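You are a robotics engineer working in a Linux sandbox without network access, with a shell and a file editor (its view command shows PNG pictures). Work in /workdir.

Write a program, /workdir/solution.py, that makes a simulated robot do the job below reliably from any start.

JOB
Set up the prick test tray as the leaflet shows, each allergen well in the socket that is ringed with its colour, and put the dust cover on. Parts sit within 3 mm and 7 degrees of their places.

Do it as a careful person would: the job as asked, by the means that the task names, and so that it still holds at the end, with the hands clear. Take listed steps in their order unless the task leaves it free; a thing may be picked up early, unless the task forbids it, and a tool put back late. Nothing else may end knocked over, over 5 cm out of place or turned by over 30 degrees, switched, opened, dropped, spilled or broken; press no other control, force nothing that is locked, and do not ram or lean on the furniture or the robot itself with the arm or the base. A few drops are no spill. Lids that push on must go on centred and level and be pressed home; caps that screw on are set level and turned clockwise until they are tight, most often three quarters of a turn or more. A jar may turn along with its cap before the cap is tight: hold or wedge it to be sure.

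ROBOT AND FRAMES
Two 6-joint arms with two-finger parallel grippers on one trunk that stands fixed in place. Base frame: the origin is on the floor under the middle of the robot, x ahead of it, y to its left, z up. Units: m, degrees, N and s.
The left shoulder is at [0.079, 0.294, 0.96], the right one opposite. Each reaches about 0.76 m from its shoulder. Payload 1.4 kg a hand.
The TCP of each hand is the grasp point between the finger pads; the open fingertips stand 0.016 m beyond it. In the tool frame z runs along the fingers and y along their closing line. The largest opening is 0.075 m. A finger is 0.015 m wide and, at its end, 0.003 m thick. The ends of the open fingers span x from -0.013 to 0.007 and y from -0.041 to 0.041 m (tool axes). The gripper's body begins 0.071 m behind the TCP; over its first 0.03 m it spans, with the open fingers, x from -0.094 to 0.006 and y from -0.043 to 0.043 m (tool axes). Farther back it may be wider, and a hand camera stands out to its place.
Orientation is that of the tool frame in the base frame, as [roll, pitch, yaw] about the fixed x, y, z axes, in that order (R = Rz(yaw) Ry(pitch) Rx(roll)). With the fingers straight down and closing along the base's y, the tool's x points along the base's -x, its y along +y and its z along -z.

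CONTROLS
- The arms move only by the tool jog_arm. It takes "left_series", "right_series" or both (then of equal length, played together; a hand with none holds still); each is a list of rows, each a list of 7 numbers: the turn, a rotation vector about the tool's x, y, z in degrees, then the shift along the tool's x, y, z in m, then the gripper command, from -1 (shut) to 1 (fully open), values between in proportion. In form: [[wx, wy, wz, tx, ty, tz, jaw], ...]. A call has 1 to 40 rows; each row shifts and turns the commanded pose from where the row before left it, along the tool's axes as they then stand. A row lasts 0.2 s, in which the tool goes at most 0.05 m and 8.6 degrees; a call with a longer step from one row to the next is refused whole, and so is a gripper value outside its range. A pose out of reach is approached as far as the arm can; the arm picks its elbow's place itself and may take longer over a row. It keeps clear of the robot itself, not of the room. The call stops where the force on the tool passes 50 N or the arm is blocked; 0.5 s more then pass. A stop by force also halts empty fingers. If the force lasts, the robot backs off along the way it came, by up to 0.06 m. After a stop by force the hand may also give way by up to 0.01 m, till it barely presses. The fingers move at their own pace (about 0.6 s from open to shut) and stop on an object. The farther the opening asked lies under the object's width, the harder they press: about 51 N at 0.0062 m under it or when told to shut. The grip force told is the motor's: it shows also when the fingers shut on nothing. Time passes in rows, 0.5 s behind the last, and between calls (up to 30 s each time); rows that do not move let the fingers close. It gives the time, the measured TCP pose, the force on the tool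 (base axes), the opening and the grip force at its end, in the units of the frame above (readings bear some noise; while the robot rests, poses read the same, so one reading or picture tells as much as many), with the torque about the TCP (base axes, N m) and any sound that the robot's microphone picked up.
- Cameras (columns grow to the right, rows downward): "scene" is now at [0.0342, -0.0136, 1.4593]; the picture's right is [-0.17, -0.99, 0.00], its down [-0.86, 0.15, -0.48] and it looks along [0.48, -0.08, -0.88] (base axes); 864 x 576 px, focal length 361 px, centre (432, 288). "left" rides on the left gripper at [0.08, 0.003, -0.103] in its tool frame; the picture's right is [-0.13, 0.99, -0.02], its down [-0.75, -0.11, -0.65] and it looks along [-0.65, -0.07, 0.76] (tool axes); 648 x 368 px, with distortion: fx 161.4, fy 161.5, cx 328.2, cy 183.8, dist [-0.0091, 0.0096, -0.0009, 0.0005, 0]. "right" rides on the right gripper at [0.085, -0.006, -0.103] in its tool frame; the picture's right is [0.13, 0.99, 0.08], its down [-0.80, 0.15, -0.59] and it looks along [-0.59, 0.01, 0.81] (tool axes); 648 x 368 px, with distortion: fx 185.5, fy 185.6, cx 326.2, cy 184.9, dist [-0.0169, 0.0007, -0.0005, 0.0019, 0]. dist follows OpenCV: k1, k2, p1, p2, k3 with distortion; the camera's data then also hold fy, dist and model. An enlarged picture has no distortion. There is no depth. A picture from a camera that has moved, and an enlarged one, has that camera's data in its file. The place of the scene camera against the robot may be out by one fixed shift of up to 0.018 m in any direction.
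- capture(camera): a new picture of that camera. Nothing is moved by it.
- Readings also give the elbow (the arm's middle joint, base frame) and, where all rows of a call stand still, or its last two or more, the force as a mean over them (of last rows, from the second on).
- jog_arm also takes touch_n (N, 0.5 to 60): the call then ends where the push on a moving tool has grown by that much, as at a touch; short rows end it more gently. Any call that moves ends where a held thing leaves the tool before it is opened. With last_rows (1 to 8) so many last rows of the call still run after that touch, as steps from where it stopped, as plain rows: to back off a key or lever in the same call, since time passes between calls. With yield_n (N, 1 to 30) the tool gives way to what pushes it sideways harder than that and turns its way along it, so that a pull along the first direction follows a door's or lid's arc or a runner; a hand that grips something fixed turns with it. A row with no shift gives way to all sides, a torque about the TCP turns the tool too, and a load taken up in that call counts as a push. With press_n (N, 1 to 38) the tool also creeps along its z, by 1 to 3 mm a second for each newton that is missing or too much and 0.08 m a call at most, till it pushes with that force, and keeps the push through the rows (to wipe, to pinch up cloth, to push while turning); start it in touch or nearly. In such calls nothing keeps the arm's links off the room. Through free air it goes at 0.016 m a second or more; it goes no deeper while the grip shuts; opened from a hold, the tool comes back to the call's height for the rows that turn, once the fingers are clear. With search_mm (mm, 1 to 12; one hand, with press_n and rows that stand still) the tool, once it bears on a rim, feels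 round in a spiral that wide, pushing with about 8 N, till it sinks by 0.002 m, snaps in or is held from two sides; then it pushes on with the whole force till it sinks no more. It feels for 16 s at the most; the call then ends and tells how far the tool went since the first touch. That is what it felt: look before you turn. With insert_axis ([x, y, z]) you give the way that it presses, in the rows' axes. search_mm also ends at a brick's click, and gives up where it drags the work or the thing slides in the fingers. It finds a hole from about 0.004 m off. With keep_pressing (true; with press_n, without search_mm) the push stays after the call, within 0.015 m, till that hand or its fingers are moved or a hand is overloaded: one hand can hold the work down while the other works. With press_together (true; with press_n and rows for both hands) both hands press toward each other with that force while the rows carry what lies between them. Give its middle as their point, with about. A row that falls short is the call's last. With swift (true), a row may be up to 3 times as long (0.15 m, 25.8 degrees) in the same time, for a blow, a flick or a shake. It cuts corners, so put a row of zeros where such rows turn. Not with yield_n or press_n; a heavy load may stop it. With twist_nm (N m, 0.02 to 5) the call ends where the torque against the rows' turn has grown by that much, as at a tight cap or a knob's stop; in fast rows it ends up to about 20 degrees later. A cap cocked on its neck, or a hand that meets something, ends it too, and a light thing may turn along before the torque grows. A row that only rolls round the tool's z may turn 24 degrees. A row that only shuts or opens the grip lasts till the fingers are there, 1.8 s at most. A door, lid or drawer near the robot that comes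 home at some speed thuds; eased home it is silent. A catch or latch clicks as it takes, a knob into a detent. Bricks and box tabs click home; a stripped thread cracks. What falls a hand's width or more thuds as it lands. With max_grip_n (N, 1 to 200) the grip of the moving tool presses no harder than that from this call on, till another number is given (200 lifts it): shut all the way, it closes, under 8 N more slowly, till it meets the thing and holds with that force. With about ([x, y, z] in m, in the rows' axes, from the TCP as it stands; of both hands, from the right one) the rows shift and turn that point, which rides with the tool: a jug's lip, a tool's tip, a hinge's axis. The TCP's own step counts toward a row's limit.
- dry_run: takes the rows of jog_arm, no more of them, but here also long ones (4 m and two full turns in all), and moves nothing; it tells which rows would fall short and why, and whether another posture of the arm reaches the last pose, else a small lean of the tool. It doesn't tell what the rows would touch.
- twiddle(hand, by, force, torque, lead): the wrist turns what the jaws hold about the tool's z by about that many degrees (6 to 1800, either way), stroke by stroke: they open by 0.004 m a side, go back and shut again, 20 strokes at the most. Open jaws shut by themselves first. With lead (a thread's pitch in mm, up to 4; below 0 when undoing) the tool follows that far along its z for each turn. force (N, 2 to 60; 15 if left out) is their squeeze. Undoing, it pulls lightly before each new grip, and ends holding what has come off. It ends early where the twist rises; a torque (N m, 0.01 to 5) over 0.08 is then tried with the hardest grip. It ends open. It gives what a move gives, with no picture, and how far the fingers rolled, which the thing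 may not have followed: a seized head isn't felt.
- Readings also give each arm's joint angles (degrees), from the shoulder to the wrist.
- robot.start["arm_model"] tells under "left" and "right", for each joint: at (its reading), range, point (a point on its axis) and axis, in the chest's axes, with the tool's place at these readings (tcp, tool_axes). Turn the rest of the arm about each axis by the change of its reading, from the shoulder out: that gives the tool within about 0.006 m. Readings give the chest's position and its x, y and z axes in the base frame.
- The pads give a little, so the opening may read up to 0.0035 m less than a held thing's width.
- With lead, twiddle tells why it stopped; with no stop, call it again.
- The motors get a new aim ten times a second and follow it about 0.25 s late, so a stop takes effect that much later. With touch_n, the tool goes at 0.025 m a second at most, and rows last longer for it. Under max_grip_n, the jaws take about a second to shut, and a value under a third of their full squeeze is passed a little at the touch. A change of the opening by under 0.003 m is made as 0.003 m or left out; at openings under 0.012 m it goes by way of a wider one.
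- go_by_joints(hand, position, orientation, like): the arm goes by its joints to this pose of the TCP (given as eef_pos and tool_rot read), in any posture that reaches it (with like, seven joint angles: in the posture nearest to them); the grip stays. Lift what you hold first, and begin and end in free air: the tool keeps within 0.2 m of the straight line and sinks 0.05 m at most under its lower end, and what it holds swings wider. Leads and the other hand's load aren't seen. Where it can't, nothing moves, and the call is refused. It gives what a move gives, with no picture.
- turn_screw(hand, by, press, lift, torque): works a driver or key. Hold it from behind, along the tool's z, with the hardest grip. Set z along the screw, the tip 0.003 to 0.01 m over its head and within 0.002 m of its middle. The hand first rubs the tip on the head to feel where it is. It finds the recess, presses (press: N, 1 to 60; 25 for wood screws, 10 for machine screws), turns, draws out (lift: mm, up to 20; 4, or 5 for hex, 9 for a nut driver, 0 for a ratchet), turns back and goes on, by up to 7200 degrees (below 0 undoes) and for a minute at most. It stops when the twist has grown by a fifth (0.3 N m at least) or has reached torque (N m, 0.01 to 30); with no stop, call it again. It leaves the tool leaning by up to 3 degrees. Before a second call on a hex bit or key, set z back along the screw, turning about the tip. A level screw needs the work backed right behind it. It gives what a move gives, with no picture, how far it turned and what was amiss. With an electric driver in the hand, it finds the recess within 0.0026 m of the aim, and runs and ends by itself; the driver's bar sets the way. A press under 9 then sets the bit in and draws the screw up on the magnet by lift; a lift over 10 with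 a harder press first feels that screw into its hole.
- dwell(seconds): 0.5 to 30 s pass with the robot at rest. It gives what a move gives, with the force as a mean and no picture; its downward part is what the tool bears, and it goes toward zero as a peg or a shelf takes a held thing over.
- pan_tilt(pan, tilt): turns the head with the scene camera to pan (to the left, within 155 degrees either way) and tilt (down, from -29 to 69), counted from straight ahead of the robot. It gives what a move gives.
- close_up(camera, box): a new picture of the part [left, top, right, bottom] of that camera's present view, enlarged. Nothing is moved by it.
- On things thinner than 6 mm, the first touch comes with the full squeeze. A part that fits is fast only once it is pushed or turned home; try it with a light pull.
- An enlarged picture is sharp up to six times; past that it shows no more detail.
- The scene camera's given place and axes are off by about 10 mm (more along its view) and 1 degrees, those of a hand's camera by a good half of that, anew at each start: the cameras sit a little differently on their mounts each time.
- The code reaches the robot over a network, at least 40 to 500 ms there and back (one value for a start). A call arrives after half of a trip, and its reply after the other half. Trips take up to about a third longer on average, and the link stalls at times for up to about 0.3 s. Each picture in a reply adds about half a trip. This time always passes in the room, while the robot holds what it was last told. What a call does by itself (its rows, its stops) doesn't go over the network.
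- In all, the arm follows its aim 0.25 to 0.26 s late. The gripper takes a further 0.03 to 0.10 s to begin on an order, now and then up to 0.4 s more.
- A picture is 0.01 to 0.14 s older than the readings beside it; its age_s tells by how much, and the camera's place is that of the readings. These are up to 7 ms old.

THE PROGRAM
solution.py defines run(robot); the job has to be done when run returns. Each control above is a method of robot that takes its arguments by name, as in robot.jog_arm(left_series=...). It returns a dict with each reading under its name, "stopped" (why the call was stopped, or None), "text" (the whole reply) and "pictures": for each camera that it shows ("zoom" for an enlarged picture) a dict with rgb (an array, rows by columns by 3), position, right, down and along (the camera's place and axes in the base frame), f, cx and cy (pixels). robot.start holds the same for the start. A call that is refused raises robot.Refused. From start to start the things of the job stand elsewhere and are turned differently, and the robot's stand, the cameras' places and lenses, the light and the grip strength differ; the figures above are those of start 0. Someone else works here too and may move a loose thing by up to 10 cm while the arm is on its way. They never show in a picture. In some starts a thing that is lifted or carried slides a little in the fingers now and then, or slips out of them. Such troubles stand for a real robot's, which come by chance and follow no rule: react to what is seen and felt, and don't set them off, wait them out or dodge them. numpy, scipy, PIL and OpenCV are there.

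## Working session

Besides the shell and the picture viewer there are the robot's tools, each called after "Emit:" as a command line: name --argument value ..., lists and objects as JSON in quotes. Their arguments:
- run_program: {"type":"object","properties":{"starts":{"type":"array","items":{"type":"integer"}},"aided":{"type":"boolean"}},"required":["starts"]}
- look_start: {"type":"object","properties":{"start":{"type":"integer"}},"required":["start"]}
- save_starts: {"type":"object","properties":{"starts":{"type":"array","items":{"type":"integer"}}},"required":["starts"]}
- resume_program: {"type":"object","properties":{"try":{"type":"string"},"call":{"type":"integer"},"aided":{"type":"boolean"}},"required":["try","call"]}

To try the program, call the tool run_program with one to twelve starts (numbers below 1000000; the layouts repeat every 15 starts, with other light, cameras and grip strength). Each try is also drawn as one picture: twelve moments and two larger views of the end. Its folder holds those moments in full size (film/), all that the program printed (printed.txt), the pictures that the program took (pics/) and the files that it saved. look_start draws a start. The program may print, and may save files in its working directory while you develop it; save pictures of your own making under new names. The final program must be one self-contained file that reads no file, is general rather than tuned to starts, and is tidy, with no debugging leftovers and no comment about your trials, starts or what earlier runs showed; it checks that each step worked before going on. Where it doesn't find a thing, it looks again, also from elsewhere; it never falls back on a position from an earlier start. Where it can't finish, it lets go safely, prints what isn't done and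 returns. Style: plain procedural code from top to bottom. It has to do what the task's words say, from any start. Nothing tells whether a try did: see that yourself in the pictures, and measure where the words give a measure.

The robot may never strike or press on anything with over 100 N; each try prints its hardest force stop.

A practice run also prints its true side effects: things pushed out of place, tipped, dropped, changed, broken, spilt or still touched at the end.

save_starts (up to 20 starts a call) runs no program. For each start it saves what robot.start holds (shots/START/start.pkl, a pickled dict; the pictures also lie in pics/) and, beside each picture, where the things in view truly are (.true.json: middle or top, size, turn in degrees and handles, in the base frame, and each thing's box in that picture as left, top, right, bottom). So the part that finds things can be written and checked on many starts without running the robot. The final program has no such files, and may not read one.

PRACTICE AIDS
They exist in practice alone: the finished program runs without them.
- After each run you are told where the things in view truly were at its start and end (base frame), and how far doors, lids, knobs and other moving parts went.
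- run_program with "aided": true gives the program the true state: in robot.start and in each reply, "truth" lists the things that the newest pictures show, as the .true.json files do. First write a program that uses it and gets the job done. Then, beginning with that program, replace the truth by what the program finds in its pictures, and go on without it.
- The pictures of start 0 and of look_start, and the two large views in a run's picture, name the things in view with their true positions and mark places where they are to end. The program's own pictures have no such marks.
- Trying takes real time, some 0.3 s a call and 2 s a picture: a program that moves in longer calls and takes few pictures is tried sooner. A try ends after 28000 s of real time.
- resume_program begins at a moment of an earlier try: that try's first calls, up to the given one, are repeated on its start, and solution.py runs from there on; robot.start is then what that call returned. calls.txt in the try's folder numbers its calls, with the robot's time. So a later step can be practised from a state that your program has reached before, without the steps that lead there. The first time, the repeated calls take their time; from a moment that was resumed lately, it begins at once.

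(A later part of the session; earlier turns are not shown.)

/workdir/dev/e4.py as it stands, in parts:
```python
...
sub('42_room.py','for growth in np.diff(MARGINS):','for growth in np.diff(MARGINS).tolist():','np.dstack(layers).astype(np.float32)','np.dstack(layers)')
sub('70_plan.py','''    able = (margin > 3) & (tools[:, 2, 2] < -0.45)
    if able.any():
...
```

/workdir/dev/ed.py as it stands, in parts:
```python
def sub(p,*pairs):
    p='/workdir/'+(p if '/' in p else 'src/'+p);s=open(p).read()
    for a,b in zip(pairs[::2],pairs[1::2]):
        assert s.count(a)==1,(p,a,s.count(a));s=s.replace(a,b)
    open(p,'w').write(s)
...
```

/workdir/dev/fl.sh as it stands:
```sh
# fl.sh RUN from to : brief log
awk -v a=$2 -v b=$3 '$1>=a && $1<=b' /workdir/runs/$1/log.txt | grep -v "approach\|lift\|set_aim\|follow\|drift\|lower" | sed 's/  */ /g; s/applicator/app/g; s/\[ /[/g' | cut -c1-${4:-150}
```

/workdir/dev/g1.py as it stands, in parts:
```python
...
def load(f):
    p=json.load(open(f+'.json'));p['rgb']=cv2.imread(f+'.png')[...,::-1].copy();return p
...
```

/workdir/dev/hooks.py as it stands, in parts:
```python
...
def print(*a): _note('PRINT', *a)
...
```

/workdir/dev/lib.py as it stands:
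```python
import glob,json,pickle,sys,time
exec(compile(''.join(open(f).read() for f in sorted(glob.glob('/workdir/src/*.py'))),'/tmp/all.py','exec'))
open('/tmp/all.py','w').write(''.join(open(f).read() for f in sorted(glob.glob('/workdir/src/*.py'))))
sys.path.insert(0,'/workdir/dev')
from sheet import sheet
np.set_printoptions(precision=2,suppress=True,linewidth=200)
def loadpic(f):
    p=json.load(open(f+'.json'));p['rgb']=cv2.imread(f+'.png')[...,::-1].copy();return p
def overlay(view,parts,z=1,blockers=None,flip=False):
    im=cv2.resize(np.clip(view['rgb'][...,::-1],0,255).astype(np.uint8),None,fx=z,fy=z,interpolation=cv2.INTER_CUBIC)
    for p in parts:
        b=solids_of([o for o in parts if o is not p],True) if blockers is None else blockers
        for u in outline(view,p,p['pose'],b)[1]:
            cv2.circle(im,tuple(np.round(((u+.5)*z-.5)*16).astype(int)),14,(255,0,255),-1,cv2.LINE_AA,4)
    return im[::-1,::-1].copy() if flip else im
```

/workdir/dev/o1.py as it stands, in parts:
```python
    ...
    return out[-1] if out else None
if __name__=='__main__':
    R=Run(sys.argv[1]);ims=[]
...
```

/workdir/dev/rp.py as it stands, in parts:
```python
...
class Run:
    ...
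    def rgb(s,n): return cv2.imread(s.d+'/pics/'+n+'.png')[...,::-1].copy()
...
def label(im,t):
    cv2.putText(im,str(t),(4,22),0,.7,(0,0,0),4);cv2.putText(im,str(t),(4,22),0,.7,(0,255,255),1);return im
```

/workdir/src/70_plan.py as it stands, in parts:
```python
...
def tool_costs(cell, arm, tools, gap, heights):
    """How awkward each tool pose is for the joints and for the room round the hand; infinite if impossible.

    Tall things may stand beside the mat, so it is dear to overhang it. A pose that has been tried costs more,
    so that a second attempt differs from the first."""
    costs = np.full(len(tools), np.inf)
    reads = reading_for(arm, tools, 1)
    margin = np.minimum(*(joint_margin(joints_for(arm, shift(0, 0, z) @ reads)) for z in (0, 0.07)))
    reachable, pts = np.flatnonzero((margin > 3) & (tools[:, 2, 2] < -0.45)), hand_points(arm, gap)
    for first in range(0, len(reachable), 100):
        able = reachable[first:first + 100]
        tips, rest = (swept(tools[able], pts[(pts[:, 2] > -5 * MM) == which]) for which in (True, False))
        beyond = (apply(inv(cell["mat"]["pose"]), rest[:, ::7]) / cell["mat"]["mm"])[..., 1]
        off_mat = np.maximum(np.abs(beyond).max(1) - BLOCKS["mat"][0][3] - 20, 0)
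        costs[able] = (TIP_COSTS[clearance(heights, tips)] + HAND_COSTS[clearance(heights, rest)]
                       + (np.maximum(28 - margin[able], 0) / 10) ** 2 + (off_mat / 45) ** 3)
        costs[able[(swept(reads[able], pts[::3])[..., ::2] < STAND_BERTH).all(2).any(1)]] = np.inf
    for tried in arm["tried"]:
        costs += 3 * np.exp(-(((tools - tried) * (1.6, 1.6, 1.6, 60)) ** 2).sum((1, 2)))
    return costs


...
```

```bash
cd /workdir/dev; grep "SOUND" ../runs/030_start180/log.txt | cut -c1-230; sh fl.sh 030_start180 226 290 130 | grep -v "hold \|grip" | head -40; grep -h "out of reach, app" ../runs/02[5-9]*/log.txt | cut -c1-220; cat rp.py | head -40; ls ../runs/030_start180/pics | awk -F_ '$1>=225 && $1<=325' | grep png | tr '\n' ' '
```

```text
 310 SOUND right hand out of reach, approached as far as the arm can: row 1 (row 1: the arm would meet the robot's body; short by 0.006 m and 1.0 degrees)
 318 SOUND right hand out of reach, approached as far as the arm can: row 2 (row 2: the arm would meet the robot's body; short by 0.005 m and 0.0 degrees)
 325 SOUND right hand out of reach, approached as far as the arm can: row 9 (row 9: the arm would meet the robot's body; short by 0.013 m and 2.0 degrees)
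 227 survey 1.56 [('red', '[532. 28. 775.]t1'), ('brow', '[537. -5. 775.]t1'), ('gree', '[541. -39. 775.]t1'), ('oran', '[546. -73
 230 INSPECT well=0.79 [-0.5 -0.3 -0.3 -0.8 -0.1 6.2] left [568.4 270.8 752.1] t90 
 230 == white left 8/18>-135/6 w36 c2.1 stopover t90 8.43 t=551
 234 resting well=0.78 [2.5 0. 0.4 1.9 0.4 2. ]
 246 INSPECT well=0.80 [0.8 2.2 1.3 2.1 2.1 0.2] left [319.1 75.8 761.4] t92 
 246 == white right 135/33>144/-47 w19 c2.3 stopover t13 8.25 t=607
 252 resting well=0.77 [1.5 -2.1 1.8 -1.1 -1.1 0.1]
 261 == white left -84/30>-60/30 w19 c0.3 0.14 t=661
 267 resting well=0.78 [-3.6 -3.3 0.9 -0.5 0.3 -10.5]
 283 seated tray=0.84 well=0.84 [0.5 -0. 0.1 -0.6 -0.4 0. ]
 283 == blue right 23/30>59/30 w19 c0.3 0.14 t=716
 289 resting well=0.08 None
 289 PRINT blue well: it does not lie as it was seen
 191 SOUND right hand out of reach, approached as far as the arm can: row 21 (row 21: the arm would meet the robot's body; short by 0.002 m and 3.0 degrees)
 199 SOUND left hand out of reach, approached as far as the arm can: row 13 (row 13: joint 4 at its end (1 is at the shoulder); short by 0.009 m and 0.0 degrees)
 201 SOUND left hand out of reach, approached as far as the arm can: row 1 (row 1: joint 4 at its end (1 is at the shoulder); short by 0.01 m and 0.0 degrees)
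 203 SOUND left hand out of reach, approached as far as the arm can: row 1 (row 1: joint 4 at its end (1 is at the shoulder); short by 0.006 m and 0.0 degrees)
 205 SOUND left hand out of reach, approached as far as the arm can: row 1 (row 1: joint 4 at its end (1 is at the shoulder); short by 0.005 m and 0.0 degrees)
 207 SOUND left hand out of reach, approached as far as the arm can: row 1 (row 1: joint 4 at its end (1 is at the shoulder); short by 0.013 m and 0.0 degrees)
 287 SOUND right hand out of reach, approached as far as the arm can: row 9 (row 9: the arm would meet the robot's body; short by 0.004 m and 0.0 degrees)
 313 SOUND right hand out of reach, approached as far as the arm can: row 8 (row 8: the arm would meet the robot's body; short by 0.005 m and 0.0 degrees)
 134 SOUND left hand out of reach, approached as far as the arm can: row 4 (row 4: the arm would meet the robot's body; short by 0.009 m and 1.0 degrees)
"""replay helpers: R=Run('013_start3'); R.call(i) re-executes snapshot at call count i with recorded replies"""
import lib,zlib,os
from lib import *
class Refused(Exception): pass
class Run:
    def __init__(s,name):
        s.d='/workdir/runs/'+name;s.L=pickle.load(open(s.d+'/log.pkl','rb'));s.calls=s.L['calls'];s.Refused=Refused
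        s.lenses={k:dict(p,rgb=s.rgb('000_'+k)) for k,p in s.L['start']['pictures'].items()}
        F=sorted([os.path.basename(f)[:-4] for f in glob.glob(s.d+'/pics/*.png') if not os.path.basename(f).startswith('000')],key=lambda f:int(f.split('_')[0]))
        N=[i+1 for i,(_,_,r) in enumerate(s.calls) if r for c in r['pictures']];assert len(N)==len(F),(len(N),len(F));s.file=dict(zip(N,F))
    def rgb(s,n): return cv2.imread(s.d+'/pics/'+n+'.png')[...,::-1].copy()
    def __getattr__(s,name):
        if name.startswith('__'): raise AttributeError
        def f(**k):
            while s.calls[s.n][0]!=name: s.n+=1
            r=dict(s.calls[s.n][2]);s.n+=1
            r['pictures']={c:dict(p,rgb=s.rgb(s.file[s.n])) for c,p in r['pictures'].items()};return r
        return f
    def snaps(s,name): return [n for n,f,_ in s.L['snaps'] if f==name]
    def args(s,n,name):
        a,k=pickle.loads(zlib.decompress([b for m,f,b in s.L['snaps'] if f==name and m<=n][-1]));s.n=[m for m,f,b in s.L['snaps'] if f==name and m<=n][-1]
        a[0].update(robot=s,lenses=s.lenses);s.kw=k
        c=a[0]
        for m in c['arms'].values(): m['errors']=np.r_[m['errors'],0,0,0][:27];m.setdefault('drift',np.eye(4))
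        for p in c['parts']+[c['tray'],c['rack']]:
            q=make_part(p['kind'],c['scale'],None,p['colour']);p.update({k:q[k] for k in q if k not in('pose','seated','doubtful')})
        return a
V=[]
_hv=lib.hand_view
def hv(*a,**k):
    v=_hv(*a,**k);V.append(v);return v
lib.hand_view=hv
def mm(a,b):
    d=offset(a,b);return np.r_[d[3:]*1000,np.degrees(d[:3])].round(1)
def label(im,t):
    cv2.putText(im,str(t),(4,22),0,.7,(0,0,0),4);cv2.putText(im,str(t),(4,22),0,.7,(0,255,255),1);return im
226_zoom.png 232_zoom.png 242_zoom.png 249_zoom.png 251_zoom.png 254_zoom.png 257_zoom.png 260_zoom.png 261_zoom.png 262_zoom.png 264_zoom.png 265_zoom.png 266_zoom.png 269_zoom.png 274_zoom.png 280_zoom.png 287_zoom.png 294_zoom.png 300_zoom.png 310_zoom.png 318_zoom.png 320_zoom.png 323_zoom.png 
```

```bash
cd /workdir/dev; cat > q.py <<'E'
from rp import *
R=Run('030_start180'); T=[]
for n in sorted(R.file):
    if not 222<=n<=295: continue
    r=R.calls[n-1][2]; cam=list(r['pictures'].values())[0]; im=R.rgb(R.file[n])[...,::-1].copy()
    ok=False
    for P,col in (((0.362,0.171,0.765),(0,0,255)),((0.297,0.123,0.757),(0,255,0))):
        d=np.array(P)-cam['position']; z=d@cam['along']; u,v=cam['cx']+cam['f']*(d@cam['right'])/z,cam['cy']+cam['f']*(d@cam['down'])/z
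        if z>0 and -30<u<im.shape[1]+30 and -30<v<im.shape[0]+30: ok=True; cv2.circle(im,(int(u),int(v)),12,col,2)
    if ok: T.append(label(cv2.resize(im,(420,300)),n))
print(len(T))
T+=[T[0]*0]*(-len(T)%3)
cv2.imwrite('q.png',np.vstack([np.hstack(T[i:i+3]) for i in range(0,len(T),3)]))
for n in range(236,270):
    nm,k,r=R.calls[n-1]
    s='left' if 'left_series' in k or k.get('hand')=='left' else 'right'
    if s+'_eef_pos' in r: print(n,s[0],(np.array(r[s+'_eef_pos'])*1000).round(),np.round(r[s+'_tool_rot']),round(r[s+'_finger_gap']*1000),np.round(r[s+'_force']))
E
python3 q.py
```

```text
6
236 l [583. 272. 767.] [-178.   25. -168.] 36 [-1. -0.  0.]
237 l [582. 272. 806.] [-178.   25. -168.] 35 [ 4.  1. -1.]
238 l [315.  56. 832.] [173.   7.  45.] 35 [ 1. -1.  1.]
239 l [312.  55. 816.] [173.   7.  45.] 35 [1. 0. 1.]
241 l [313.  54. 771.] [173.   8.  44.] 35 [-1.  0.  4.]
242 l [313.  54. 768.] [173.   8.  44.] 44 [-0.  1.  1.]
243 l [310.  56. 807.] [173.   8.  44.] 44 [-0.  0. -2.]
244 l [344.  51. 859.] [-176.   34.  148.] 44 [ 1. -0. -0.]
245 l [347.  49. 843.] [-176.   35.  150.] 44 [-0. -0.  1.]
247 r [ 270. -419.  999.] [-180.    0.  180.] 33 [-0.  0. -1.]
248 l [274. 440. 992.] [ 177.    6. -180.] 44 [1. 2. 1.]
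249 l [ 270.  420. 1000.] [ 180.    0. -180.] 44 [-1. -1. -1.]
250 r [330.  71. 828.] [180.  32. -47.] 33 [2. 3. 0.]
251 r [328.  73. 809.] [-180.   33.  -46.] 33 [1. 0. 0.]
253 r [329.  71. 765.] [180.  30. -46.] 33 [-0.  0.  0.]
254 r [330.  70. 765.] [180.  30. -46.] 18 [-0.  0.  0.]
255 r [329.  70. 804.] [179.  30. -47.] 18 [ 0. -0. -1.]
256 r [ 358. -191.  842.] [-177.  -48.  -40.] 18 [-0.  0.  0.]
257 r [ 360. -189.  826.] [-176.  -47.  -40.] 18 [0. 0. 0.]
259 r [ 358. -193.  780.] [-176.  -49.  -40.] 18 [-1.  1.  4.]
260 r [ 357. -193.  778.] [-176.  -49.  -40.] 27 [0. 1. 2.]
261 r [ 354. -196.  815.] [-178.  -48.  -39.] 27 [ 0.  0. -1.]
262 l [ 270.  420. 1000.] [ 180.    0. -180.] 33 [ 0.  0. -1.]
263 r [ 275. -416.  988.] [-179.   -1.  179.] 27 [-2. -0. -2.]
264 r [ 270. -420.  998.] [-180.   -0. -180.] 27 [-1.  1. -1.]
265 l [ 355. -213.  863.] [177.  37.  95.] 33 [-1.  2. -0.]
266 l [ 347. -218.  844.] [178.  37.  95.] 33 [-2.  2.  0.]
268 l [ 353. -216.  799.] [176.  37.  84.] 33 [-0.  2.  0.]
269 l [ 349. -221.  804.] [176.  37.  83.] 33 [0. 0. 0.]
```

View /workdir/dev/q.png

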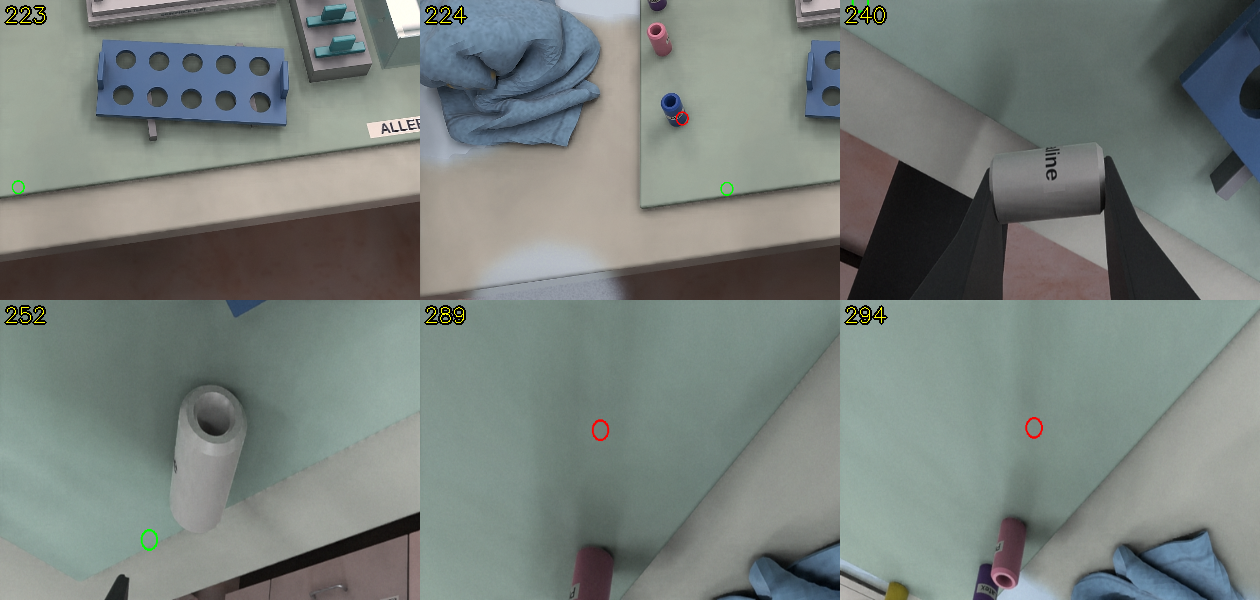

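```bash
cd /workdir/dev; cat > e.py <<'E'
from ed import *
sub('70_plan.py',
 '''    Tall things may stand beside the mat, so it is dear to overhang it. A pose that has been tried costs more,
    so that a second attempt differs from the first."""''',
 '''    Tall things may stand beside the mat, so a hand that juts out over its sides costs a lot. A pose that has been
    tried costs more, so that a second attempt differs from the first."""''')
E
python3 e.py; sh build.sh final; cp -r ../src src_031; md5sum ../solution.py; awk 'length>120' ../solution.py | wc -l; grep -n -i "hook\|pickle\|open(\|truth\|imwrite" ../solution.py
```

```text
1808 solution.py
478f9b283d8a3fa883e8d25f78b80c44  ../solution.py
0
```

Emit:
run_program --starts '[195,196,197,198,199,200,201,202,203,204]'

```text
start 195: the program ran to its end; ended at 1323 s after 611 calls; force stops 0; side effects: none; picture: runs/031_start195/film.png
truly, at the start (base frame, m): allergen well middle [0.539, 0.105, 0.762], turned -69.0 degrees; allergen well middle [0.305, -0.134, 0.754], turned -170.0 degrees; allergen well middle [0.282, 0.036, 0.754], turned -37.0 degrees; allergen well middle [0.432, 0.141, 0.762], turned -104.0 degrees; allergen well middle [0.495, 0.148, 0.762], turned 76.0 degrees; allergen well middle [0.556, 0.274, 0.745], turned -173.0 degrees; allergen well middle [0.364, 0.172, 0.762], turned -63.0 degrees; allergen well middle [0.594, 0.163, 0.762], turned -143.0 degrees; allergen well middle [0.439, 0.195, 0.762], turned 36.0 degrees; allergen well middle [0.491, 0.207, 0.762], turned -84.0 degrees; guide plate middle [0.395, -0.053, 0.768], turned -93.0 degrees; twin applicator middle [0.422, -0.202, 0.771], turned -172.0 degrees; twin applicator middle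 [0.456, -0.197, 0.771], turned -172.0 degrees; twin applicator middle [0.489, -0.192, 0.771], turned -172.0 degrees; twin applicator middle [0.523, -0.188, 0.771], turned -172.0 degrees; twin applicator middle [0.557, -0.183, 0.771], turned -172.0 degrees
truly, at the end (base frame, m): allergen well middle [0.535, 0.031, 0.767], turned -150.0 degrees; allergen well middle [0.539, -0.002, 0.767], turned 161.0 degrees; allergen well middle [0.545, -0.036, 0.767], turned -38.0 degrees; allergen well middle [0.549, -0.07, 0.767], turned -84.0 degrees; allergen well middle [0.554, -0.103, 0.767], turned -142.0 degrees; allergen well middle [0.498, 0.026, 0.767], turned -7.0 degrees; allergen well middle [0.502, -0.008, 0.767], turned -168.0 degrees; allergen well middle [0.507, -0.041, 0.767], turned 138.0 degrees; allergen well middle [0.512, -0.075, 0.767], turned -24.0 degrees; allergen well middle [0.517, -0.109, 0.767], turned -46.0 degrees; guide plate middle [0.526, -0.038, 0.785], turned -82.0 degrees; twin applicator middle [0.519, -0.005, 0.788], turned 98.0 degrees; twin applicator middle [0.535, -0.106, 0.788], turned -83.0 degrees; twin applicator middle [0.53, -0.073, 0.788], turned -82.0 degrees; twin applicator middle [0.518, 0.031, 0.788], turned -83.0 degrees; twin applicator middle [0.526, -0.04, 0.788], turned -82.0 degrees
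blue well: it does not lie as it was seen
applicator: it did not go into its seat
The tray is set up and covered.

start 196: the program ran to its end; ended at 1424 s after 597 calls; force stops 1, the hardest at 50 N; side effects: none; picture: runs/031_start196/film.png
truly, at the start (base frame, m): allergen well middle [0.308, 0.118, 0.764], turned -82.0 degrees; allergen well middle [0.622, 0.312, 0.747], turned 179.0 degrees; allergen well middle [0.606, 0.174, 0.764], turned -117.0 degrees; allergen well middle [0.291, 0.02, 0.756], turned 126.0 degrees; allergen well middle [0.55, 0.167, 0.764], turned 7.0 degrees; allergen well middle [0.288, 0.212, 0.756], turned -9.0 degrees; allergen well middle [0.504, 0.163, 0.764], turned 171.0 degrees; allergen well middle [0.599, 0.122, 0.763], turned -111.0 degrees; allergen well middle [0.491, 0.223, 0.764], turned 100.0 degrees; allergen well middle [0.619, -0.006, 0.763], turned 112.0 degrees; guide plate middle [0.366, -0.004, 0.77], turned 99.0 degrees; twin applicator middle [0.39, -0.152, 0.773], turned -3.0 degrees; twin applicator middle [0.426, -0.152, 0.773], turned -179.0 degrees; twin applicator middle [0.461, -0.153, 0.773], turned 179.0 degrees; twin applicator middle [0.497, -0.154, 0.773], turned 179.0 degrees; twin applicator middle [0.532, -0.154, 0.773], turned 179.0 degrees
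truly, at the end (base frame, m): allergen well middle [0.545, 0.07, 0.769], turned -60.0 degrees; allergen well middle [0.544, -0.001, 0.769], turned -167.0 degrees; allergen well middle [0.543, -0.036, 0.769], turned 8.0 degrees; allergen well middle [0.542, -0.072, 0.769], turned 75.0 degrees; allergen well middle [0.506, 0.071, 0.769], turned -119.0 degrees; allergen well middle [0.505, 0.035, 0.769], turned -72.0 degrees; allergen well middle [0.504, 0.0, 0.769], turned -99.0 degrees; allergen well middle [0.503, -0.036, 0.769], turned 108.0 degrees; allergen well middle [0.502, -0.071, 0.769], turned -142.0 degrees; guide plate middle [0.524, 0.0, 0.788], turned 89.0 degrees; twin applicator middle [0.526, 0.07, 0.791], turned -91.0 degrees; twin applicator middle [0.521, -0.071, 0.791], turned -91.0 degrees; twin applicator middle [0.524, -0.036, 0.791], turned -91.0 degrees; twin applicator middle [0.525, 0.035, 0.791], turned 89.0 degrees; twin applicator middle [0.524, 0.0, 0.791], turned -91.0 degrees; dust cover middle [0.524, 0.0, 0.801], turned 89.0 degrees
orange well: the hand was stopped: out of reach
black well: it does not lie as it was seen
The tray is set up and covered.

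start 197: the program ran to its end; ended at 983 s after 490 calls; force stops 0; side effects: none; picture: runs/031_start197/film.png
truly, at the start (base frame, m): allergen well middle [0.26, 0.299, 0.765], turned 144.0 degrees; allergen well middle [0.368, 0.259, 0.773], turned -112.0 degrees; allergen well middle [0.49, 0.203, 0.773], turned 15.0 degrees; allergen well middle [0.564, 0.076, 0.773], turned 172.0 degrees; allergen well middle [0.425, 0.262, 0.773], turned 37.0 degrees; allergen well middle [0.543, 0.175, 0.773], turned 13.0 degrees; allergen well middle [0.269, -0.072, 0.773], turned -18.0 degrees; allergen well middle [0.533, 0.258, 0.773], turned 173.0 degrees; allergen well middle [0.3, 0.287, 0.773], turned -138.0 degrees; allergen well middle [0.343, 0.138, 0.773], turned 25.0 degrees; guide plate middle [0.352, 0.01, 0.78], turned 91.0 degrees; twin applicator middle [0.347, -0.145, 0.782], turned 177.0 degrees; twin applicator middle [0.382, -0.147, 0.782], turned 177.0 degrees; twin applicator middle [0.418, -0.149, 0.782], turned 177.0 degrees; twin applicator middle [0.453, -0.15, 0.782], turned -1.0 degrees; twin applicator middle [0.489, -0.152, 0.782], turned 177.0 degrees
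truly, at the end (base frame, m): allergen well middle [0.508, 0.072, 0.779], turned -119.0 degrees; allergen well middle [0.506, 0.036, 0.779], turned 142.0 degrees; allergen well middle [0.502, -0.035, 0.779], turned 164.0 degrees; allergen well middle [0.501, -0.071, 0.779], turned -83.0 degrees; allergen well middle [0.468, 0.073, 0.779], turned -147.0 degrees; allergen well middle [0.466, 0.038, 0.779], turned -30.0 degrees; allergen well middle [0.464, 0.002, 0.779], turned -156.0 degrees; allergen well middle [0.463, -0.033, 0.779], turned 150.0 degrees; allergen well middle [0.461, -0.069, 0.779], turned 1.0 degrees; guide plate middle [0.484, 0.002, 0.798], turned 87.0 degrees; twin applicator middle [0.487, 0.074, 0.8], turned 88.0 degrees; twin applicator middle [0.481, -0.035, 0.8], turned -94.0 degrees; twin applicator middle [0.48, -0.071, 0.8], turned -93.0 degrees; twin applicator middle [0.485, 0.003, 0.8], turned 88.0 degrees; twin applicator middle [0.486, 0.037, 0.8], turned -93.0 degrees; dust cover middle [0.484, 0.002, 0.81], turned -93.0 degrees
white well: it does not lie as it was seen
The tray is set up and covered.

start 198: the program ran to its end; ended at 1024 s after 467 calls; force stops 0; side effects: none; picture: runs/031_start198/film.png
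truly, at the start (base frame, m): allergen well middle [0.312, 0.325, 0.748], turned -96.0 degrees; allergen well middle [0.579, 0.049, 0.756], turned -89.0 degrees; allergen well middle [0.281, 0.185, 0.748], turned -68.0 degrees; allergen well middle [0.551, 0.206, 0.756], turned 2.0 degrees; allergen well middle [0.265, -0.08, 0.748], turned -37.0 degrees; allergen well middle [0.289, 0.282, 0.748], turned 68.0 degrees; allergen well middle [0.281, 0.121, 0.748], turned -118.0 degrees; allergen well middle [0.304, 0.097, 0.756], turned 153.0 degrees; allergen well middle [0.331, 0.186, 0.756], turned 43.0 degrees; allergen well middle [0.369, 0.208, 0.756], turned 115.0 degrees; guide plate middle [0.366, 0.039, 0.762], turned 70.0 degrees; twin applicator middle [0.364, -0.116, 0.765], turned 175.0 degrees; twin applicator middle [0.397, -0.119, 0.765], turned 175.0 degrees; twin applicator middle [0.431, -0.122, 0.765], turned 175.0 degrees; twin applicator middle [0.464, -0.125, 0.765], turned 175.0 degrees; twin applicator middle [0.498, -0.128, 0.765], turned 173.0 degrees
truly, at the end (base frame, m): allergen well middle [0.526, 0.083, 0.761], turned 0.0 degrees; allergen well middle [0.52, 0.016, 0.761], turned -54.0 degrees; allergen well middle [0.516, -0.018, 0.761], turned 10.0 degrees; allergen well middle [0.514, -0.051, 0.761], turned -36.0 degrees; allergen well middle [0.488, 0.086, 0.761], turned -99.0 degrees; allergen well middle [0.485, 0.053, 0.761], turned 158.0 degrees; allergen well middle [0.482, 0.019, 0.761], turned 177.0 degrees; allergen well middle [0.479, -0.014, 0.761], turned 67.0 degrees; allergen well middle [0.476, -0.048, 0.761], turned -28.0 degrees; guide plate middle [0.501, 0.018, 0.779], turned 85.0 degrees; twin applicator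 middle [0.5, 0.017, 0.781], turned -96.0 degrees; twin applicator middle [0.504, 0.052, 0.781], turned 85.0 degrees; twin applicator middle [0.507, 0.086, 0.781], turned 85.0 degrees; twin applicator middle [0.493, -0.05, 0.781], turned -96.0 degrees; twin applicator middle [0.497, -0.017, 0.781], turned -95.0 degrees; dust cover middle [0.501, 0.018, 0.791], turned 85.0 degrees
The tray is set up and covered.

start 199: the program ran to its end; ended at 1153 s after 496 calls; force stops 0; side effects: none; picture: runs/031_start199/film.png
truly, at the start (base frame, m): allergen well middle [0.491, 0.201, 0.769], turned 140.0 degrees; allergen well middle [0.328, 0.184, 0.769], turned 102.0 degrees; allergen well middle [0.307, 0.216, 0.769], turned -96.0 degrees; allergen well middle [0.306, 0.159, 0.769], turned -2.0 degrees; allergen well middle [0.561, 0.08, 0.769], turned -12.0 degrees; allergen well middle [0.223, 0.2, 0.753], turned 103.0 degrees; allergen well middle [0.535, 0.207, 0.769], turned 111.0 degrees; allergen well middle [0.24, 0.256, 0.761], turned 116.0 degrees; allergen well middle [0.443, 0.248, 0.769], turned 16.0 degrees; allergen well middle [0.538, 0.279, 0.769], turned -32.0 degrees; guide plate middle [0.372, -0.019, 0.775], turned 87.0 degrees; twin applicator middle [0.394, -0.154, 0.777], turned -171.0 degrees; twin applicator middle [0.427, -0.149, 0.777], turned -171.0 degrees; twin applicator middle [0.459, -0.144, 0.777], turned 9.0 degrees; twin applicator middle [0.492, -0.139, 0.777], turned -171.0 degrees; twin applicator middle [0.525, -0.134, 0.777], turned -171.0 degrees
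truly, at the end (base frame, m): allergen well middle [0.501, 0.075, 0.774], turned 58.0 degrees; allergen well middle [0.506, 0.042, 0.774], turned 1.0 degrees; allergen well middle [0.511, 0.009, 0.774], turned -119.0 degrees; allergen well middle [0.516, -0.024, 0.774], turned -3.0 degrees; allergen well middle [0.521, -0.057, 0.774], turned -84.0 degrees; allergen well middle [0.465, 0.069, 0.774], turned -103.0 degrees; allergen well middle [0.47, 0.037, 0.774], turned 26.0 degrees; allergen well middle [0.475, 0.003, 0.774], turned 92.0 degrees; allergen well middle [0.48, -0.029, 0.774], turned -80.0 degrees; allergen well middle [0.484, -0.062, 0.774], turned -114.0 degrees; guide plate middle [0.494, 0.006, 0.792], turned 99.0 degrees; twin applicator middle [0.493, 0.007, 0.794], turned -80.0 degrees; twin applicator middle [0.483, 0.073, 0.794], turned -81.0 degrees; twin applicator middle [0.487, 0.041, 0.794], turned 99.0 degrees; twin applicator middle [0.499, -0.027, 0.794], turned -82.0 degrees; twin applicator middle [0.501, -0.059, 0.794], turned -82.0 degrees
The tray is set up and covered.

start 200: the program ran to its end; ended at 1215 s after 571 calls; force stops 0; side effects: none; picture: runs/031_start200/film.png
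truly, at the start (base frame, m): allergen well middle [0.239, 0.11, 0.774], turned -67.0 degrees; allergen well middle [0.41, 0.119, 0.774], turned -9.0 degrees; allergen well middle [0.573, -0.017, 0.758], turned 97.0 degrees; allergen well middle [0.555, 0.22, 0.758], turned -90.0 degrees; allergen well middle [0.543, -0.094, 0.774], turned 36.0 degrees; allergen well middle [0.253, 0.251, 0.766], turned -126.0 degrees; allergen well middle [0.232, -0.034, 0.766], turned -95.0 degrees; allergen well middle [0.217, 0.052, 0.766], turned -76.0 degrees; allergen well middle [0.316, 0.08, 0.774], turned -136.0 degrees; allergen well middle [0.468, 0.27, 0.766], turned 83.0 degrees; guide plate middle [0.337, -0.051, 0.78], turned 96.0 degrees; twin applicator middle [0.35, -0.186, 0.782], turned -175.0 degrees; twin applicator middle [0.383, -0.183, 0.782], turned -175.0 degrees; twin applicator middle [0.416, -0.18, 0.782], turned -175.0 degrees; twin applicator middle [0.449, -0.177, 0.782], turned 2.0 degrees; twin applicator middle [0.482, -0.174, 0.782], turned -175.0 degrees
truly, at the end (base frame, m): allergen well middle [0.472, 0.037, 0.779], turned -57.0 degrees; allergen well middle [0.475, 0.004, 0.779], turned 75.0 degrees; allergen well middle [0.478, -0.03, 0.779], turned 144.0 degrees; allergen well middle [0.481, -0.063, 0.779], turned -42.0 degrees; allergen well middle [0.483, -0.097, 0.779], turned 108.0 degrees; allergen well middle [0.435, 0.034, 0.779], turned -128.0 degrees; allergen well middle [0.438, 0.0, 0.779], turned -118.0 degrees; allergen well middle [0.441, -0.033, 0.779], turned -113.0 degrees; allergen well middle [0.444, -0.066, 0.779], turned -150.0 degrees; allergen well middle [0.447, -0.1, 0.779], turned -2.0 degrees; guide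 plate middle [0.46, -0.031, 0.797], turned 95.0 degrees; twin applicator middle [0.465, -0.099, 0.799], turned -85.0 degrees; twin applicator middle [0.458, -0.032, 0.799], turned -85.0 degrees; twin applicator middle [0.453, 0.034, 0.799], turned -85.0 degrees; twin applicator middle [0.456, 0.001, 0.799], turned 94.0 degrees; twin applicator middle [0.462, -0.065, 0.799], turned -85.0 degrees
The tray is set up and covered.

start 201: the program ran to its end; ended at 2068 s after 839 calls; force stops 0; side effects: none; picture: runs/031_start201/film.png
truly, at the start (base frame, m): allergen well middle [0.402, 0.167, 0.76], turned 8.0 degrees; allergen well middle [0.554, 0.154, 0.76], turned 51.0 degrees; allergen well middle [0.615, 0.303, 0.744], turned 175.0 degrees; allergen well middle [0.466, 0.269, 0.76], turned 119.0 degrees; allergen well middle [0.473, 0.305, 0.752], turned -13.0 degrees; allergen well middle [0.331, 0.164, 0.76], turned 0.0 degrees; allergen well middle [0.546, 0.311, 0.752], turned 44.0 degrees; allergen well middle [0.554, 0.246, 0.76], turned 70.0 degrees; allergen well middle [0.61, 0.019, 0.76], turned -128.0 degrees; allergen well middle [0.494, 0.151, 0.76], turned -120.0 degrees; guide plate middle [0.389, 0.045, 0.766], turned 91.0 degrees; twin applicator middle [0.388, -0.115, 0.769], turned 176.0 degrees; twin applicator middle [0.422, -0.117, 0.769], turned 176.0 degrees; twin applicator middle [0.455, -0.12, 0.769], turned 176.0 degrees; twin applicator middle [0.489, -0.122, 0.769], turned 176.0 degrees; twin applicator middle [0.522, -0.125, 0.769], turned 176.0 degrees
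truly, at the end (base frame, m): allergen well middle [0.546, 0.086, 0.765], turned 33.0 degrees; allergen well middle [0.544, 0.052, 0.765], turned 130.0 degrees; allergen well middle [0.54, -0.014, 0.765], turned 47.0 degrees; allergen well middle [0.537, -0.047, 0.765], turned 12.0 degrees; allergen well middle [0.509, 0.089, 0.765], turned -84.0 degrees; allergen well middle [0.506, 0.055, 0.765], turned 84.0 degrees; allergen well middle [0.505, 0.022, 0.765], turned 96.0 degrees; allergen well middle [0.502, -0.011, 0.765], turned -85.0 degrees; allergen well middle [0.5, -0.045, 0.765], turned -130.0 degrees; guide plate middle [0.523, 0.02, 0.783], turned 86.0 degrees; twin applicator middle [0.523, 0.053, 0.785], turned 86.0 degrees; twin applicator middle [0.526, 0.087, 0.785], turned 85.0 degrees; twin applicator middle [0.524, 0.02, 0.785], turned 87.0 degrees; twin applicator middle [0.52, -0.013, 0.785], turned -95.0 degrees; twin applicator middle [0.518, -0.048, 0.785], turned -94.0 degrees; dust cover middle [0.524, 0.021, 0.795], turned 86.0 degrees
black well: it slid in the fingers
applicator: the fingers did not close on it
applicator: it does not lie as it was seen
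applicator: it slipped out of the fingers
The tray is set up and covered.

start 202: the program ran to its end; ended at 1019 s after 491 calls; force stops 0; side effects: none; picture: runs/031_start202/film.png
truly, at the start (base frame, m): allergen well middle [0.221, 0.031, 0.773], turned -24.0 degrees; allergen well middle [0.312, 0.105, 0.773], turned 58.0 degrees; allergen well middle [0.506, 0.116, 0.773], turned -90.0 degrees; allergen well middle [0.305, 0.256, 0.766], turned -101.0 degrees; allergen well middle [0.426, 0.06, 0.773], turned 51.0 degrees; allergen well middle [0.28, 0.22, 0.773], turned 147.0 degrees; allergen well middle [0.476, 0.13, 0.773], turned -29.0 degrees; allergen well middle [0.428, 0.109, 0.773], turned 63.0 degrees; allergen well middle [0.549, 0.208, 0.766], turned 156.0 degrees; allergen well middle [0.316, 0.167, 0.773], turned 151.0 degrees; guide plate middle [0.277, -0.042, 0.78], turned 81.0 degrees; twin applicator middle [0.266, -0.188, 0.782], turned 171.0 degrees; twin applicator middle [0.299, -0.193, 0.782], turned 171.0 degrees; twin applicator middle [0.332, -0.199, 0.782], turned 171.0 degrees; twin applicator middle [0.366, -0.204, 0.782], turned 171.0 degrees; twin applicator middle [0.399, -0.209, 0.782], turned 171.0 degrees
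truly, at the end (base frame, m): allergen well middle [0.44, -0.001, 0.779], turned -19.0 degrees; allergen well middle [0.435, -0.034, 0.779], turned 69.0 degrees; allergen well middle [0.43, -0.067, 0.779], turned -162.0 degrees; allergen well middle [0.424, -0.1, 0.779], turned -54.0 degrees; allergen well middle [0.419, -0.134, 0.779], turned 52.0 degrees; allergen well middle [0.404, 0.006, 0.779], turned 120.0 degrees; allergen well middle [0.398, -0.027, 0.779], turned -15.0 degrees; allergen well middle [0.392, -0.061, 0.779], turned 86.0 degrees; allergen well middle [0.387, -0.094, 0.779], turned 84.0 degrees; allergen well middle [0.382, -0.128, 0.779], turned 154.0 degrees; guide plate middle [0.412, -0.064, 0.797], turned 81.0 degrees; twin applicator middle [0.406, -0.097, 0.799], turned -99.0 degrees; twin applicator middle [0.41, -0.065, 0.799], turned -99.0 degrees; twin applicator middle [0.416, -0.031, 0.799], turned -100.0 degrees; twin applicator middle [0.422, 0.002, 0.799], turned -99.0 degrees; twin applicator middle [0.399, -0.131, 0.799], turned -99.0 degrees
The tray is set up and covered.

start 203: the program ran to its end; ended at 978 s after 484 calls; force stops 0; side effects: none; picture: runs/031_start203/film.png
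truly, at the start (base frame, m): allergen well middle [0.265, 0.182, 0.751], turned 51.0 degrees; allergen well middle [0.472, 0.443, 0.759], turned 24.0 degrees; allergen well middle [0.254, 0.417, 0.759], turned 105.0 degrees; allergen well middle [0.481, 0.337, 0.759], turned 54.0 degrees; allergen well middle [0.284, 0.112, 0.751], turned -86.0 degrees; allergen well middle [0.408, 0.343, 0.759], turned 105.0 degrees; allergen well middle [0.355, 0.358, 0.759], turned -39.0 degrees; allergen well middle [0.256, 0.308, 0.759], turned 0.0 degrees; allergen well middle [0.449, 0.385, 0.759], turned 59.0 degrees; allergen well middle [0.27, 0.267, 0.759], turned 19.0 degrees; guide plate middle [0.36, 0.181, 0.766], turned -77.0 degrees; twin applicator middle [0.417, 0.025, 0.768], turned -165.0 degrees; twin applicator middle [0.452, 0.034, 0.768], turned -165.0 degrees; twin applicator middle [0.486, 0.043, 0.768], turned -165.0 degrees; twin applicator middle [0.52, 0.053, 0.768], turned -165.0 degrees; twin applicator middle [0.555, 0.062, 0.768], turned -165.0 degrees
truly, at the end (base frame, m): allergen well middle [0.504, 0.281, 0.765], turned 5.0 degrees; allergen well middle [0.514, 0.246, 0.765], turned -73.0 degrees; allergen well middle [0.523, 0.212, 0.765], turned 0.0 degrees; allergen well middle [0.532, 0.177, 0.765], turned -70.0 degrees; allergen well middle [0.541, 0.143, 0.765], turned -26.0 degrees; allergen well middle [0.466, 0.27, 0.765], turned -42.0 degrees; allergen well middle [0.476, 0.237, 0.765], turned 115.0 degrees; allergen well middle [0.484, 0.202, 0.765], turned 179.0 degrees; allergen well middle [0.494, 0.168, 0.765], turned 14.0 degrees; allergen well middle [0.503, 0.133, 0.765], turned -39.0 degrees; guide plate middle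 [0.503, 0.206, 0.783], turned -75.0 degrees; twin applicator middle [0.495, 0.242, 0.786], turned 105.0 degrees; twin applicator middle [0.503, 0.208, 0.786], turned 105.0 degrees; twin applicator middle [0.512, 0.172, 0.786], turned 106.0 degrees; twin applicator middle [0.522, 0.138, 0.786], turned 105.0 degrees; twin applicator middle [0.484, 0.276, 0.786], turned 105.0 degrees
orange well: it does not lie as it was seen
The tray is set up and covered.

start 204: the program ran to its end; ended at 1420 s after 585 calls; force stops 0; side effects: none; picture: runs/031_start204/film.png
truly, at the start (base frame, m): allergen well middle [0.539, 0.08, 0.765], turned -172.0 degrees; allergen well middle [0.654, 0.157, 0.765], turned -44.0 degrees; allergen well middle [0.326, 0.174, 0.757], turned 53.0 degrees; allergen well middle [0.347, 0.13, 0.765], turned -90.0 degrees; allergen well middle [0.428, 0.04, 0.765], turned 116.0 degrees; allergen well middle [0.613, 0.029, 0.765], turned 26.0 degrees; allergen well middle [0.424, 0.101, 0.765], turned -16.0 degrees; allergen well middle [0.586, 0.048, 0.765], turned 156.0 degrees; allergen well middle [0.352, -0.06, 0.765], turned -79.0 degrees; allergen well middle [0.395, 0.149, 0.765], turned 34.0 degrees; guide plate middle [0.416, -0.124, 0.772], turned -79.0 degrees; twin applicator middle [0.441, -0.257, 0.774], turned -179.0 degrees; twin applicator middle [0.475, -0.256, 0.774], turned -179.0 degrees; twin applicator middle [0.51, -0.255, 0.774], turned -179.0 degrees; twin applicator middle [0.545, -0.255, 0.774], turned -179.0 degrees; twin applicator middle [0.58, -0.254, 0.774], turned -179.0 degrees
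truly, at the end (base frame, m): allergen well middle [0.584, -0.034, 0.771], turned -112.0 degrees; allergen well middle [0.585, -0.069, 0.771], turned -112.0 degrees; allergen well middle [0.585, -0.104, 0.771], turned 79.0 degrees; allergen well middle [0.586, -0.138, 0.771], turned -60.0 degrees; allergen well middle [0.586, -0.173, 0.771], turned -180.0 degrees; allergen well middle [0.545, -0.035, 0.771], turned 13.0 degrees; allergen well middle [0.546, -0.07, 0.771], turned -26.0 degrees; allergen well middle [0.547, -0.104, 0.771], turned 158.0 degrees; allergen well middle [0.547, -0.139, 0.771], turned -57.0 degrees; allergen well middle [0.548, -0.174, 0.771], turned 71.0 degrees; guide plate middle [0.565, -0.104, 0.789], turned -89.0 degrees; twin applicator middle [0.567, -0.174, 0.792], turned -91.0 degrees; twin applicator middle [0.567, -0.103, 0.792], turned 91.0 degrees; twin applicator middle [0.565, -0.033, 0.792], turned 91.0 degrees; twin applicator middle [0.566, -0.069, 0.792], turned 92.0 degrees; twin applicator middle [0.568, -0.137, 0.792], turned -88.0 degrees
brown well: it slipped out of the fingers
black well: it slipped out of the fingers
The tray is set up and covered.
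```

```bash
cd /workdir/dev; md5sum ../solution.py; cat > q.py <<'E'
import glob, json, cv2, numpy as np, os
P={195:(526,-38,785,-82),196:(524,0,788,89),197:(484,2,798,87),198:(501,18,779,85),199:(494,6,792,99),200:(460,-31,797,95),201:(523,20,783,86),202:(412,-64,797,81),203:(503,206,783,-75),204:(565,-104,789,-89)}
def lab(im,t): cv2.putText(im,t,(4,18),0,.6,(0,0,0),4);cv2.putText(im,t,(4,18),0,.6,(0,255,255),1);return im
for s,p in P.items():
    F=sorted(glob.glob(f'/workdir/runs/031_start{s}/pics/*zoom.json'),key=lambda f:int(os.path.basename(f).split('_')[0]))
    o=[]
    for f in F:
        c=json.load(open(f))
        if c['position'][2]<1.3: continue
        d=np.array(p[:3])/1000-c['position']; z=d@c['along']; u,v=c['cx']+c['f']*(d@c['right'])/z,c['cy']+c['f']*(d@c['down'])/z
        h,w=cv2.imread(f[:-4]+'png').shape[:2]
        if abs(u/w-.5)<.13 and abs(v/h-.5)<.2: o.append(int(os.path.basename(f).split('_')[0]))
    print(s,o,os.path.basename(F[-1]))
E
python3 q.py; sed -n 1,30p ends.py
```

```text
478f9b283d8a3fa883e8d25f78b80c44  ../solution.py
195 [5, 6, 69, 212, 293, 437, 464, 635, 664] 665_zoom.json
196 [5, 6, 72, 271, 319, 468, 495, 617, 650] 651_zoom.json
197 [5, 6, 70, 191, 209, 367, 394, 505, 536] 537_zoom.json
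198 [5, 6] 517_zoom.json
199 [5, 6] 549_zoom.json
200 [5, 6] 622_zoom.json
201 [5, 6, 76, 320, 479, 507, 615, 647, 775, 865, 901] 902_zoom.json
202 [5, 6] 541_zoom.json
203 [5, 6] 531_zoom.json
204 [5, 6, 73, 254, 382, 410, 609, 639] 640_zoom.json
# ends.py RUNPREFIX : the tray in the last overview of each try
from rp import *
ims=[]
for d in sorted(glob.glob('/workdir/runs/%s_start*'%sys.argv[1]),key=lambda d:int(d.split('start')[1])):
    R=Run(os.path.basename(d));n=[n for n in R.file if R.calls[n-1][1].get('camera')!='scene'][-1]
    ims.append(label(np.ascontiguousarray(cv2.resize(R.rgb(R.file[n]),(648,368))[::-1,::-1,::-1]),d.split('start')[1]))
sheet(ims,'/tmp/a.png',3,480)
```

```bash
cd /workdir/dev; cat > fin.py <<'E'
import glob, json, cv2, numpy as np, os, sys
def lab(im,t): cv2.putText(im,t,(4,18),0,.6,(0,0,0),4);cv2.putText(im,t,(4,18),0,.6,(0,255,255),1);return im
num=lambda f:int(os.path.basename(f).split('_')[0])
def sheet(run,P,out):
    rows=[]
    for s,p in P.items():
        F=sorted(glob.glob(f'/workdir/runs/{run}_start{s}/pics/*zoom.json'),key=num)
        groups=[[]]
        for f in F:
            c=json.load(open(f))
            if c['position'][2]<1.3:
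                hand=f
                if groups[-1]: groups.append([])
            else: groups[-1].append((f,c))
        a=np.radians((p[3]%180)-90); ex,ey=np.array([np.cos(a),np.sin(a),0]),np.array([-np.sin(a),np.cos(a),0])
        V,U=np.mgrid[0:260,0:440]; pts=np.array(p[:3])/1000+(130-V)[...,None]*ex*.0006+(220-U)[...,None]*ey*.0006
        def top(g):
            im=np.zeros((260,440,3),np.uint8)
            for f,c in g:
                d=pts-c['position']; z=d@c['along']; u,v=c['cx']+c['f']*(d@c['right'])/z,c['cy']+c['f']*(d@c['down'])/z
                src=cv2.imread(f[:-4]+'png'); ok=(u>0)&(v>0)&(u<src.shape[1]-1)&(v<src.shape[0]-1)
                im[ok]=cv2.remap(src,u.astype('f4'),v.astype('f4'),1)[ok]
            return im
        T=[top(g) for g in groups if g]
        blue=[(t[95:165,80:360,0].astype(int)-t[95:165,80:360,2]).mean() for t in T]
        k=next(i for i,b in enumerate(blue) if b>blue[1]+18)-1
        rows.append(np.hstack([lab(T[k],str(s)),T[-1],cv2.resize(cv2.imread(hand[:-4]+'png'),(440,260))[::-1,::-1]]))
    cv2.imwrite(out,np.vstack(rows))
if __name__=='__main__':
    sheet('031',{195:(526,-38,785,-82),196:(524,0,788,89),197:(484,2,798,87),198:(501,18,779,85),199:(494,6,792,99)},'f1.png')
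    sheet('031',{200:(460,-31,797,95),201:(523,20,783,86),202:(412,-64,797,81),203:(503,206,783,-75),204:(565,-104,789,-89)},'f2.png')
E
python3 fin.py; cat > q.py <<'E'
import numpy as np
# plate middle, first and last well of each row, applicators (mm), from the run's true end states
D={195:([(535,31),(554,-103),(498,26),(517,-109)],(526,-38),[(519,-5),(535,-106),(530,-73),(518,31),(526,-40)]),
196:([(545,70),(542,-72),(506,71),(502,-71)],(524,0),[(526,70),(521,-71),(524,-36),(525,35),(524,0)]),
197:([(508,72),(501,-71),(468,73),(461,-69)],(484,2),[(487,74),(481,-35),(480,-71),(485,3),(486,37)]),
198:([(526,83),(514,-51),(488,86),(476,-48)],(501,18),[(500,17),(504,52),(507,86),(493,-50),(497,-17)]),
199:([(501,75),(521,-57),(465,69),(484,-62)],(494,6),[(493,7),(483,73),(487,41),(499,-27),(501,-59)]),
200:([(472,37),(483,-97),(435,34),(447,-100)],(460,-31),[(465,-99),(458,-32),(453,34),(456,1),(462,-65)]),
201:([(546,86),(537,-47),(509,89),(500,-45)],(523,20),[(523,53),(526,87),(524,20),(520,-13),(518,-48)]),
202:([(440,-1),(419,-134),(404,6),(382,-128)],(412,-64),[(406,-97),(410,-65),(416,-31),(422,2),(399,-131)]),
203:([(504,281),(541,143),(466,270),(503,133)],(503,206),[(495,242),(503,208),(512,172),(522,138),(484,276)]),
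204:([(584,-34),(586,-173),(545,-35),(548,-174)],(565,-104),[(567,-174),(567,-103),(565,-33),(566,-69),(568,-137)])}
for s,(w,p,A) in D.items():
    w=np.array(w,float); seats=np.linspace((w[0]+w[2])/2,(w[1]+w[3])/2,5)
    print(s,'plate %.1f'%np.linalg.norm(p-seats[2]),'applicators max %.1f'%max(np.linalg.norm(seats-a,axis=1).min() for a in A))
E
python3 q.py
```

```text
195 plate 0.8 applicators max 2.9
196 plate 0.6 applicators max 1.1
197 plate 0.9 applicators max 1.9
198 plate 0.5 applicators max 2.1
199 plate 1.3 applicators max 2.1
200 plate 0.9 applicators max 1.6
201 plate 0.8 applicators max 2.5
202 plate 0.8 applicators max 1.5
203 plate 0.9 applicators max 1.3
204 plate 0.8 applicators max 2.4
```

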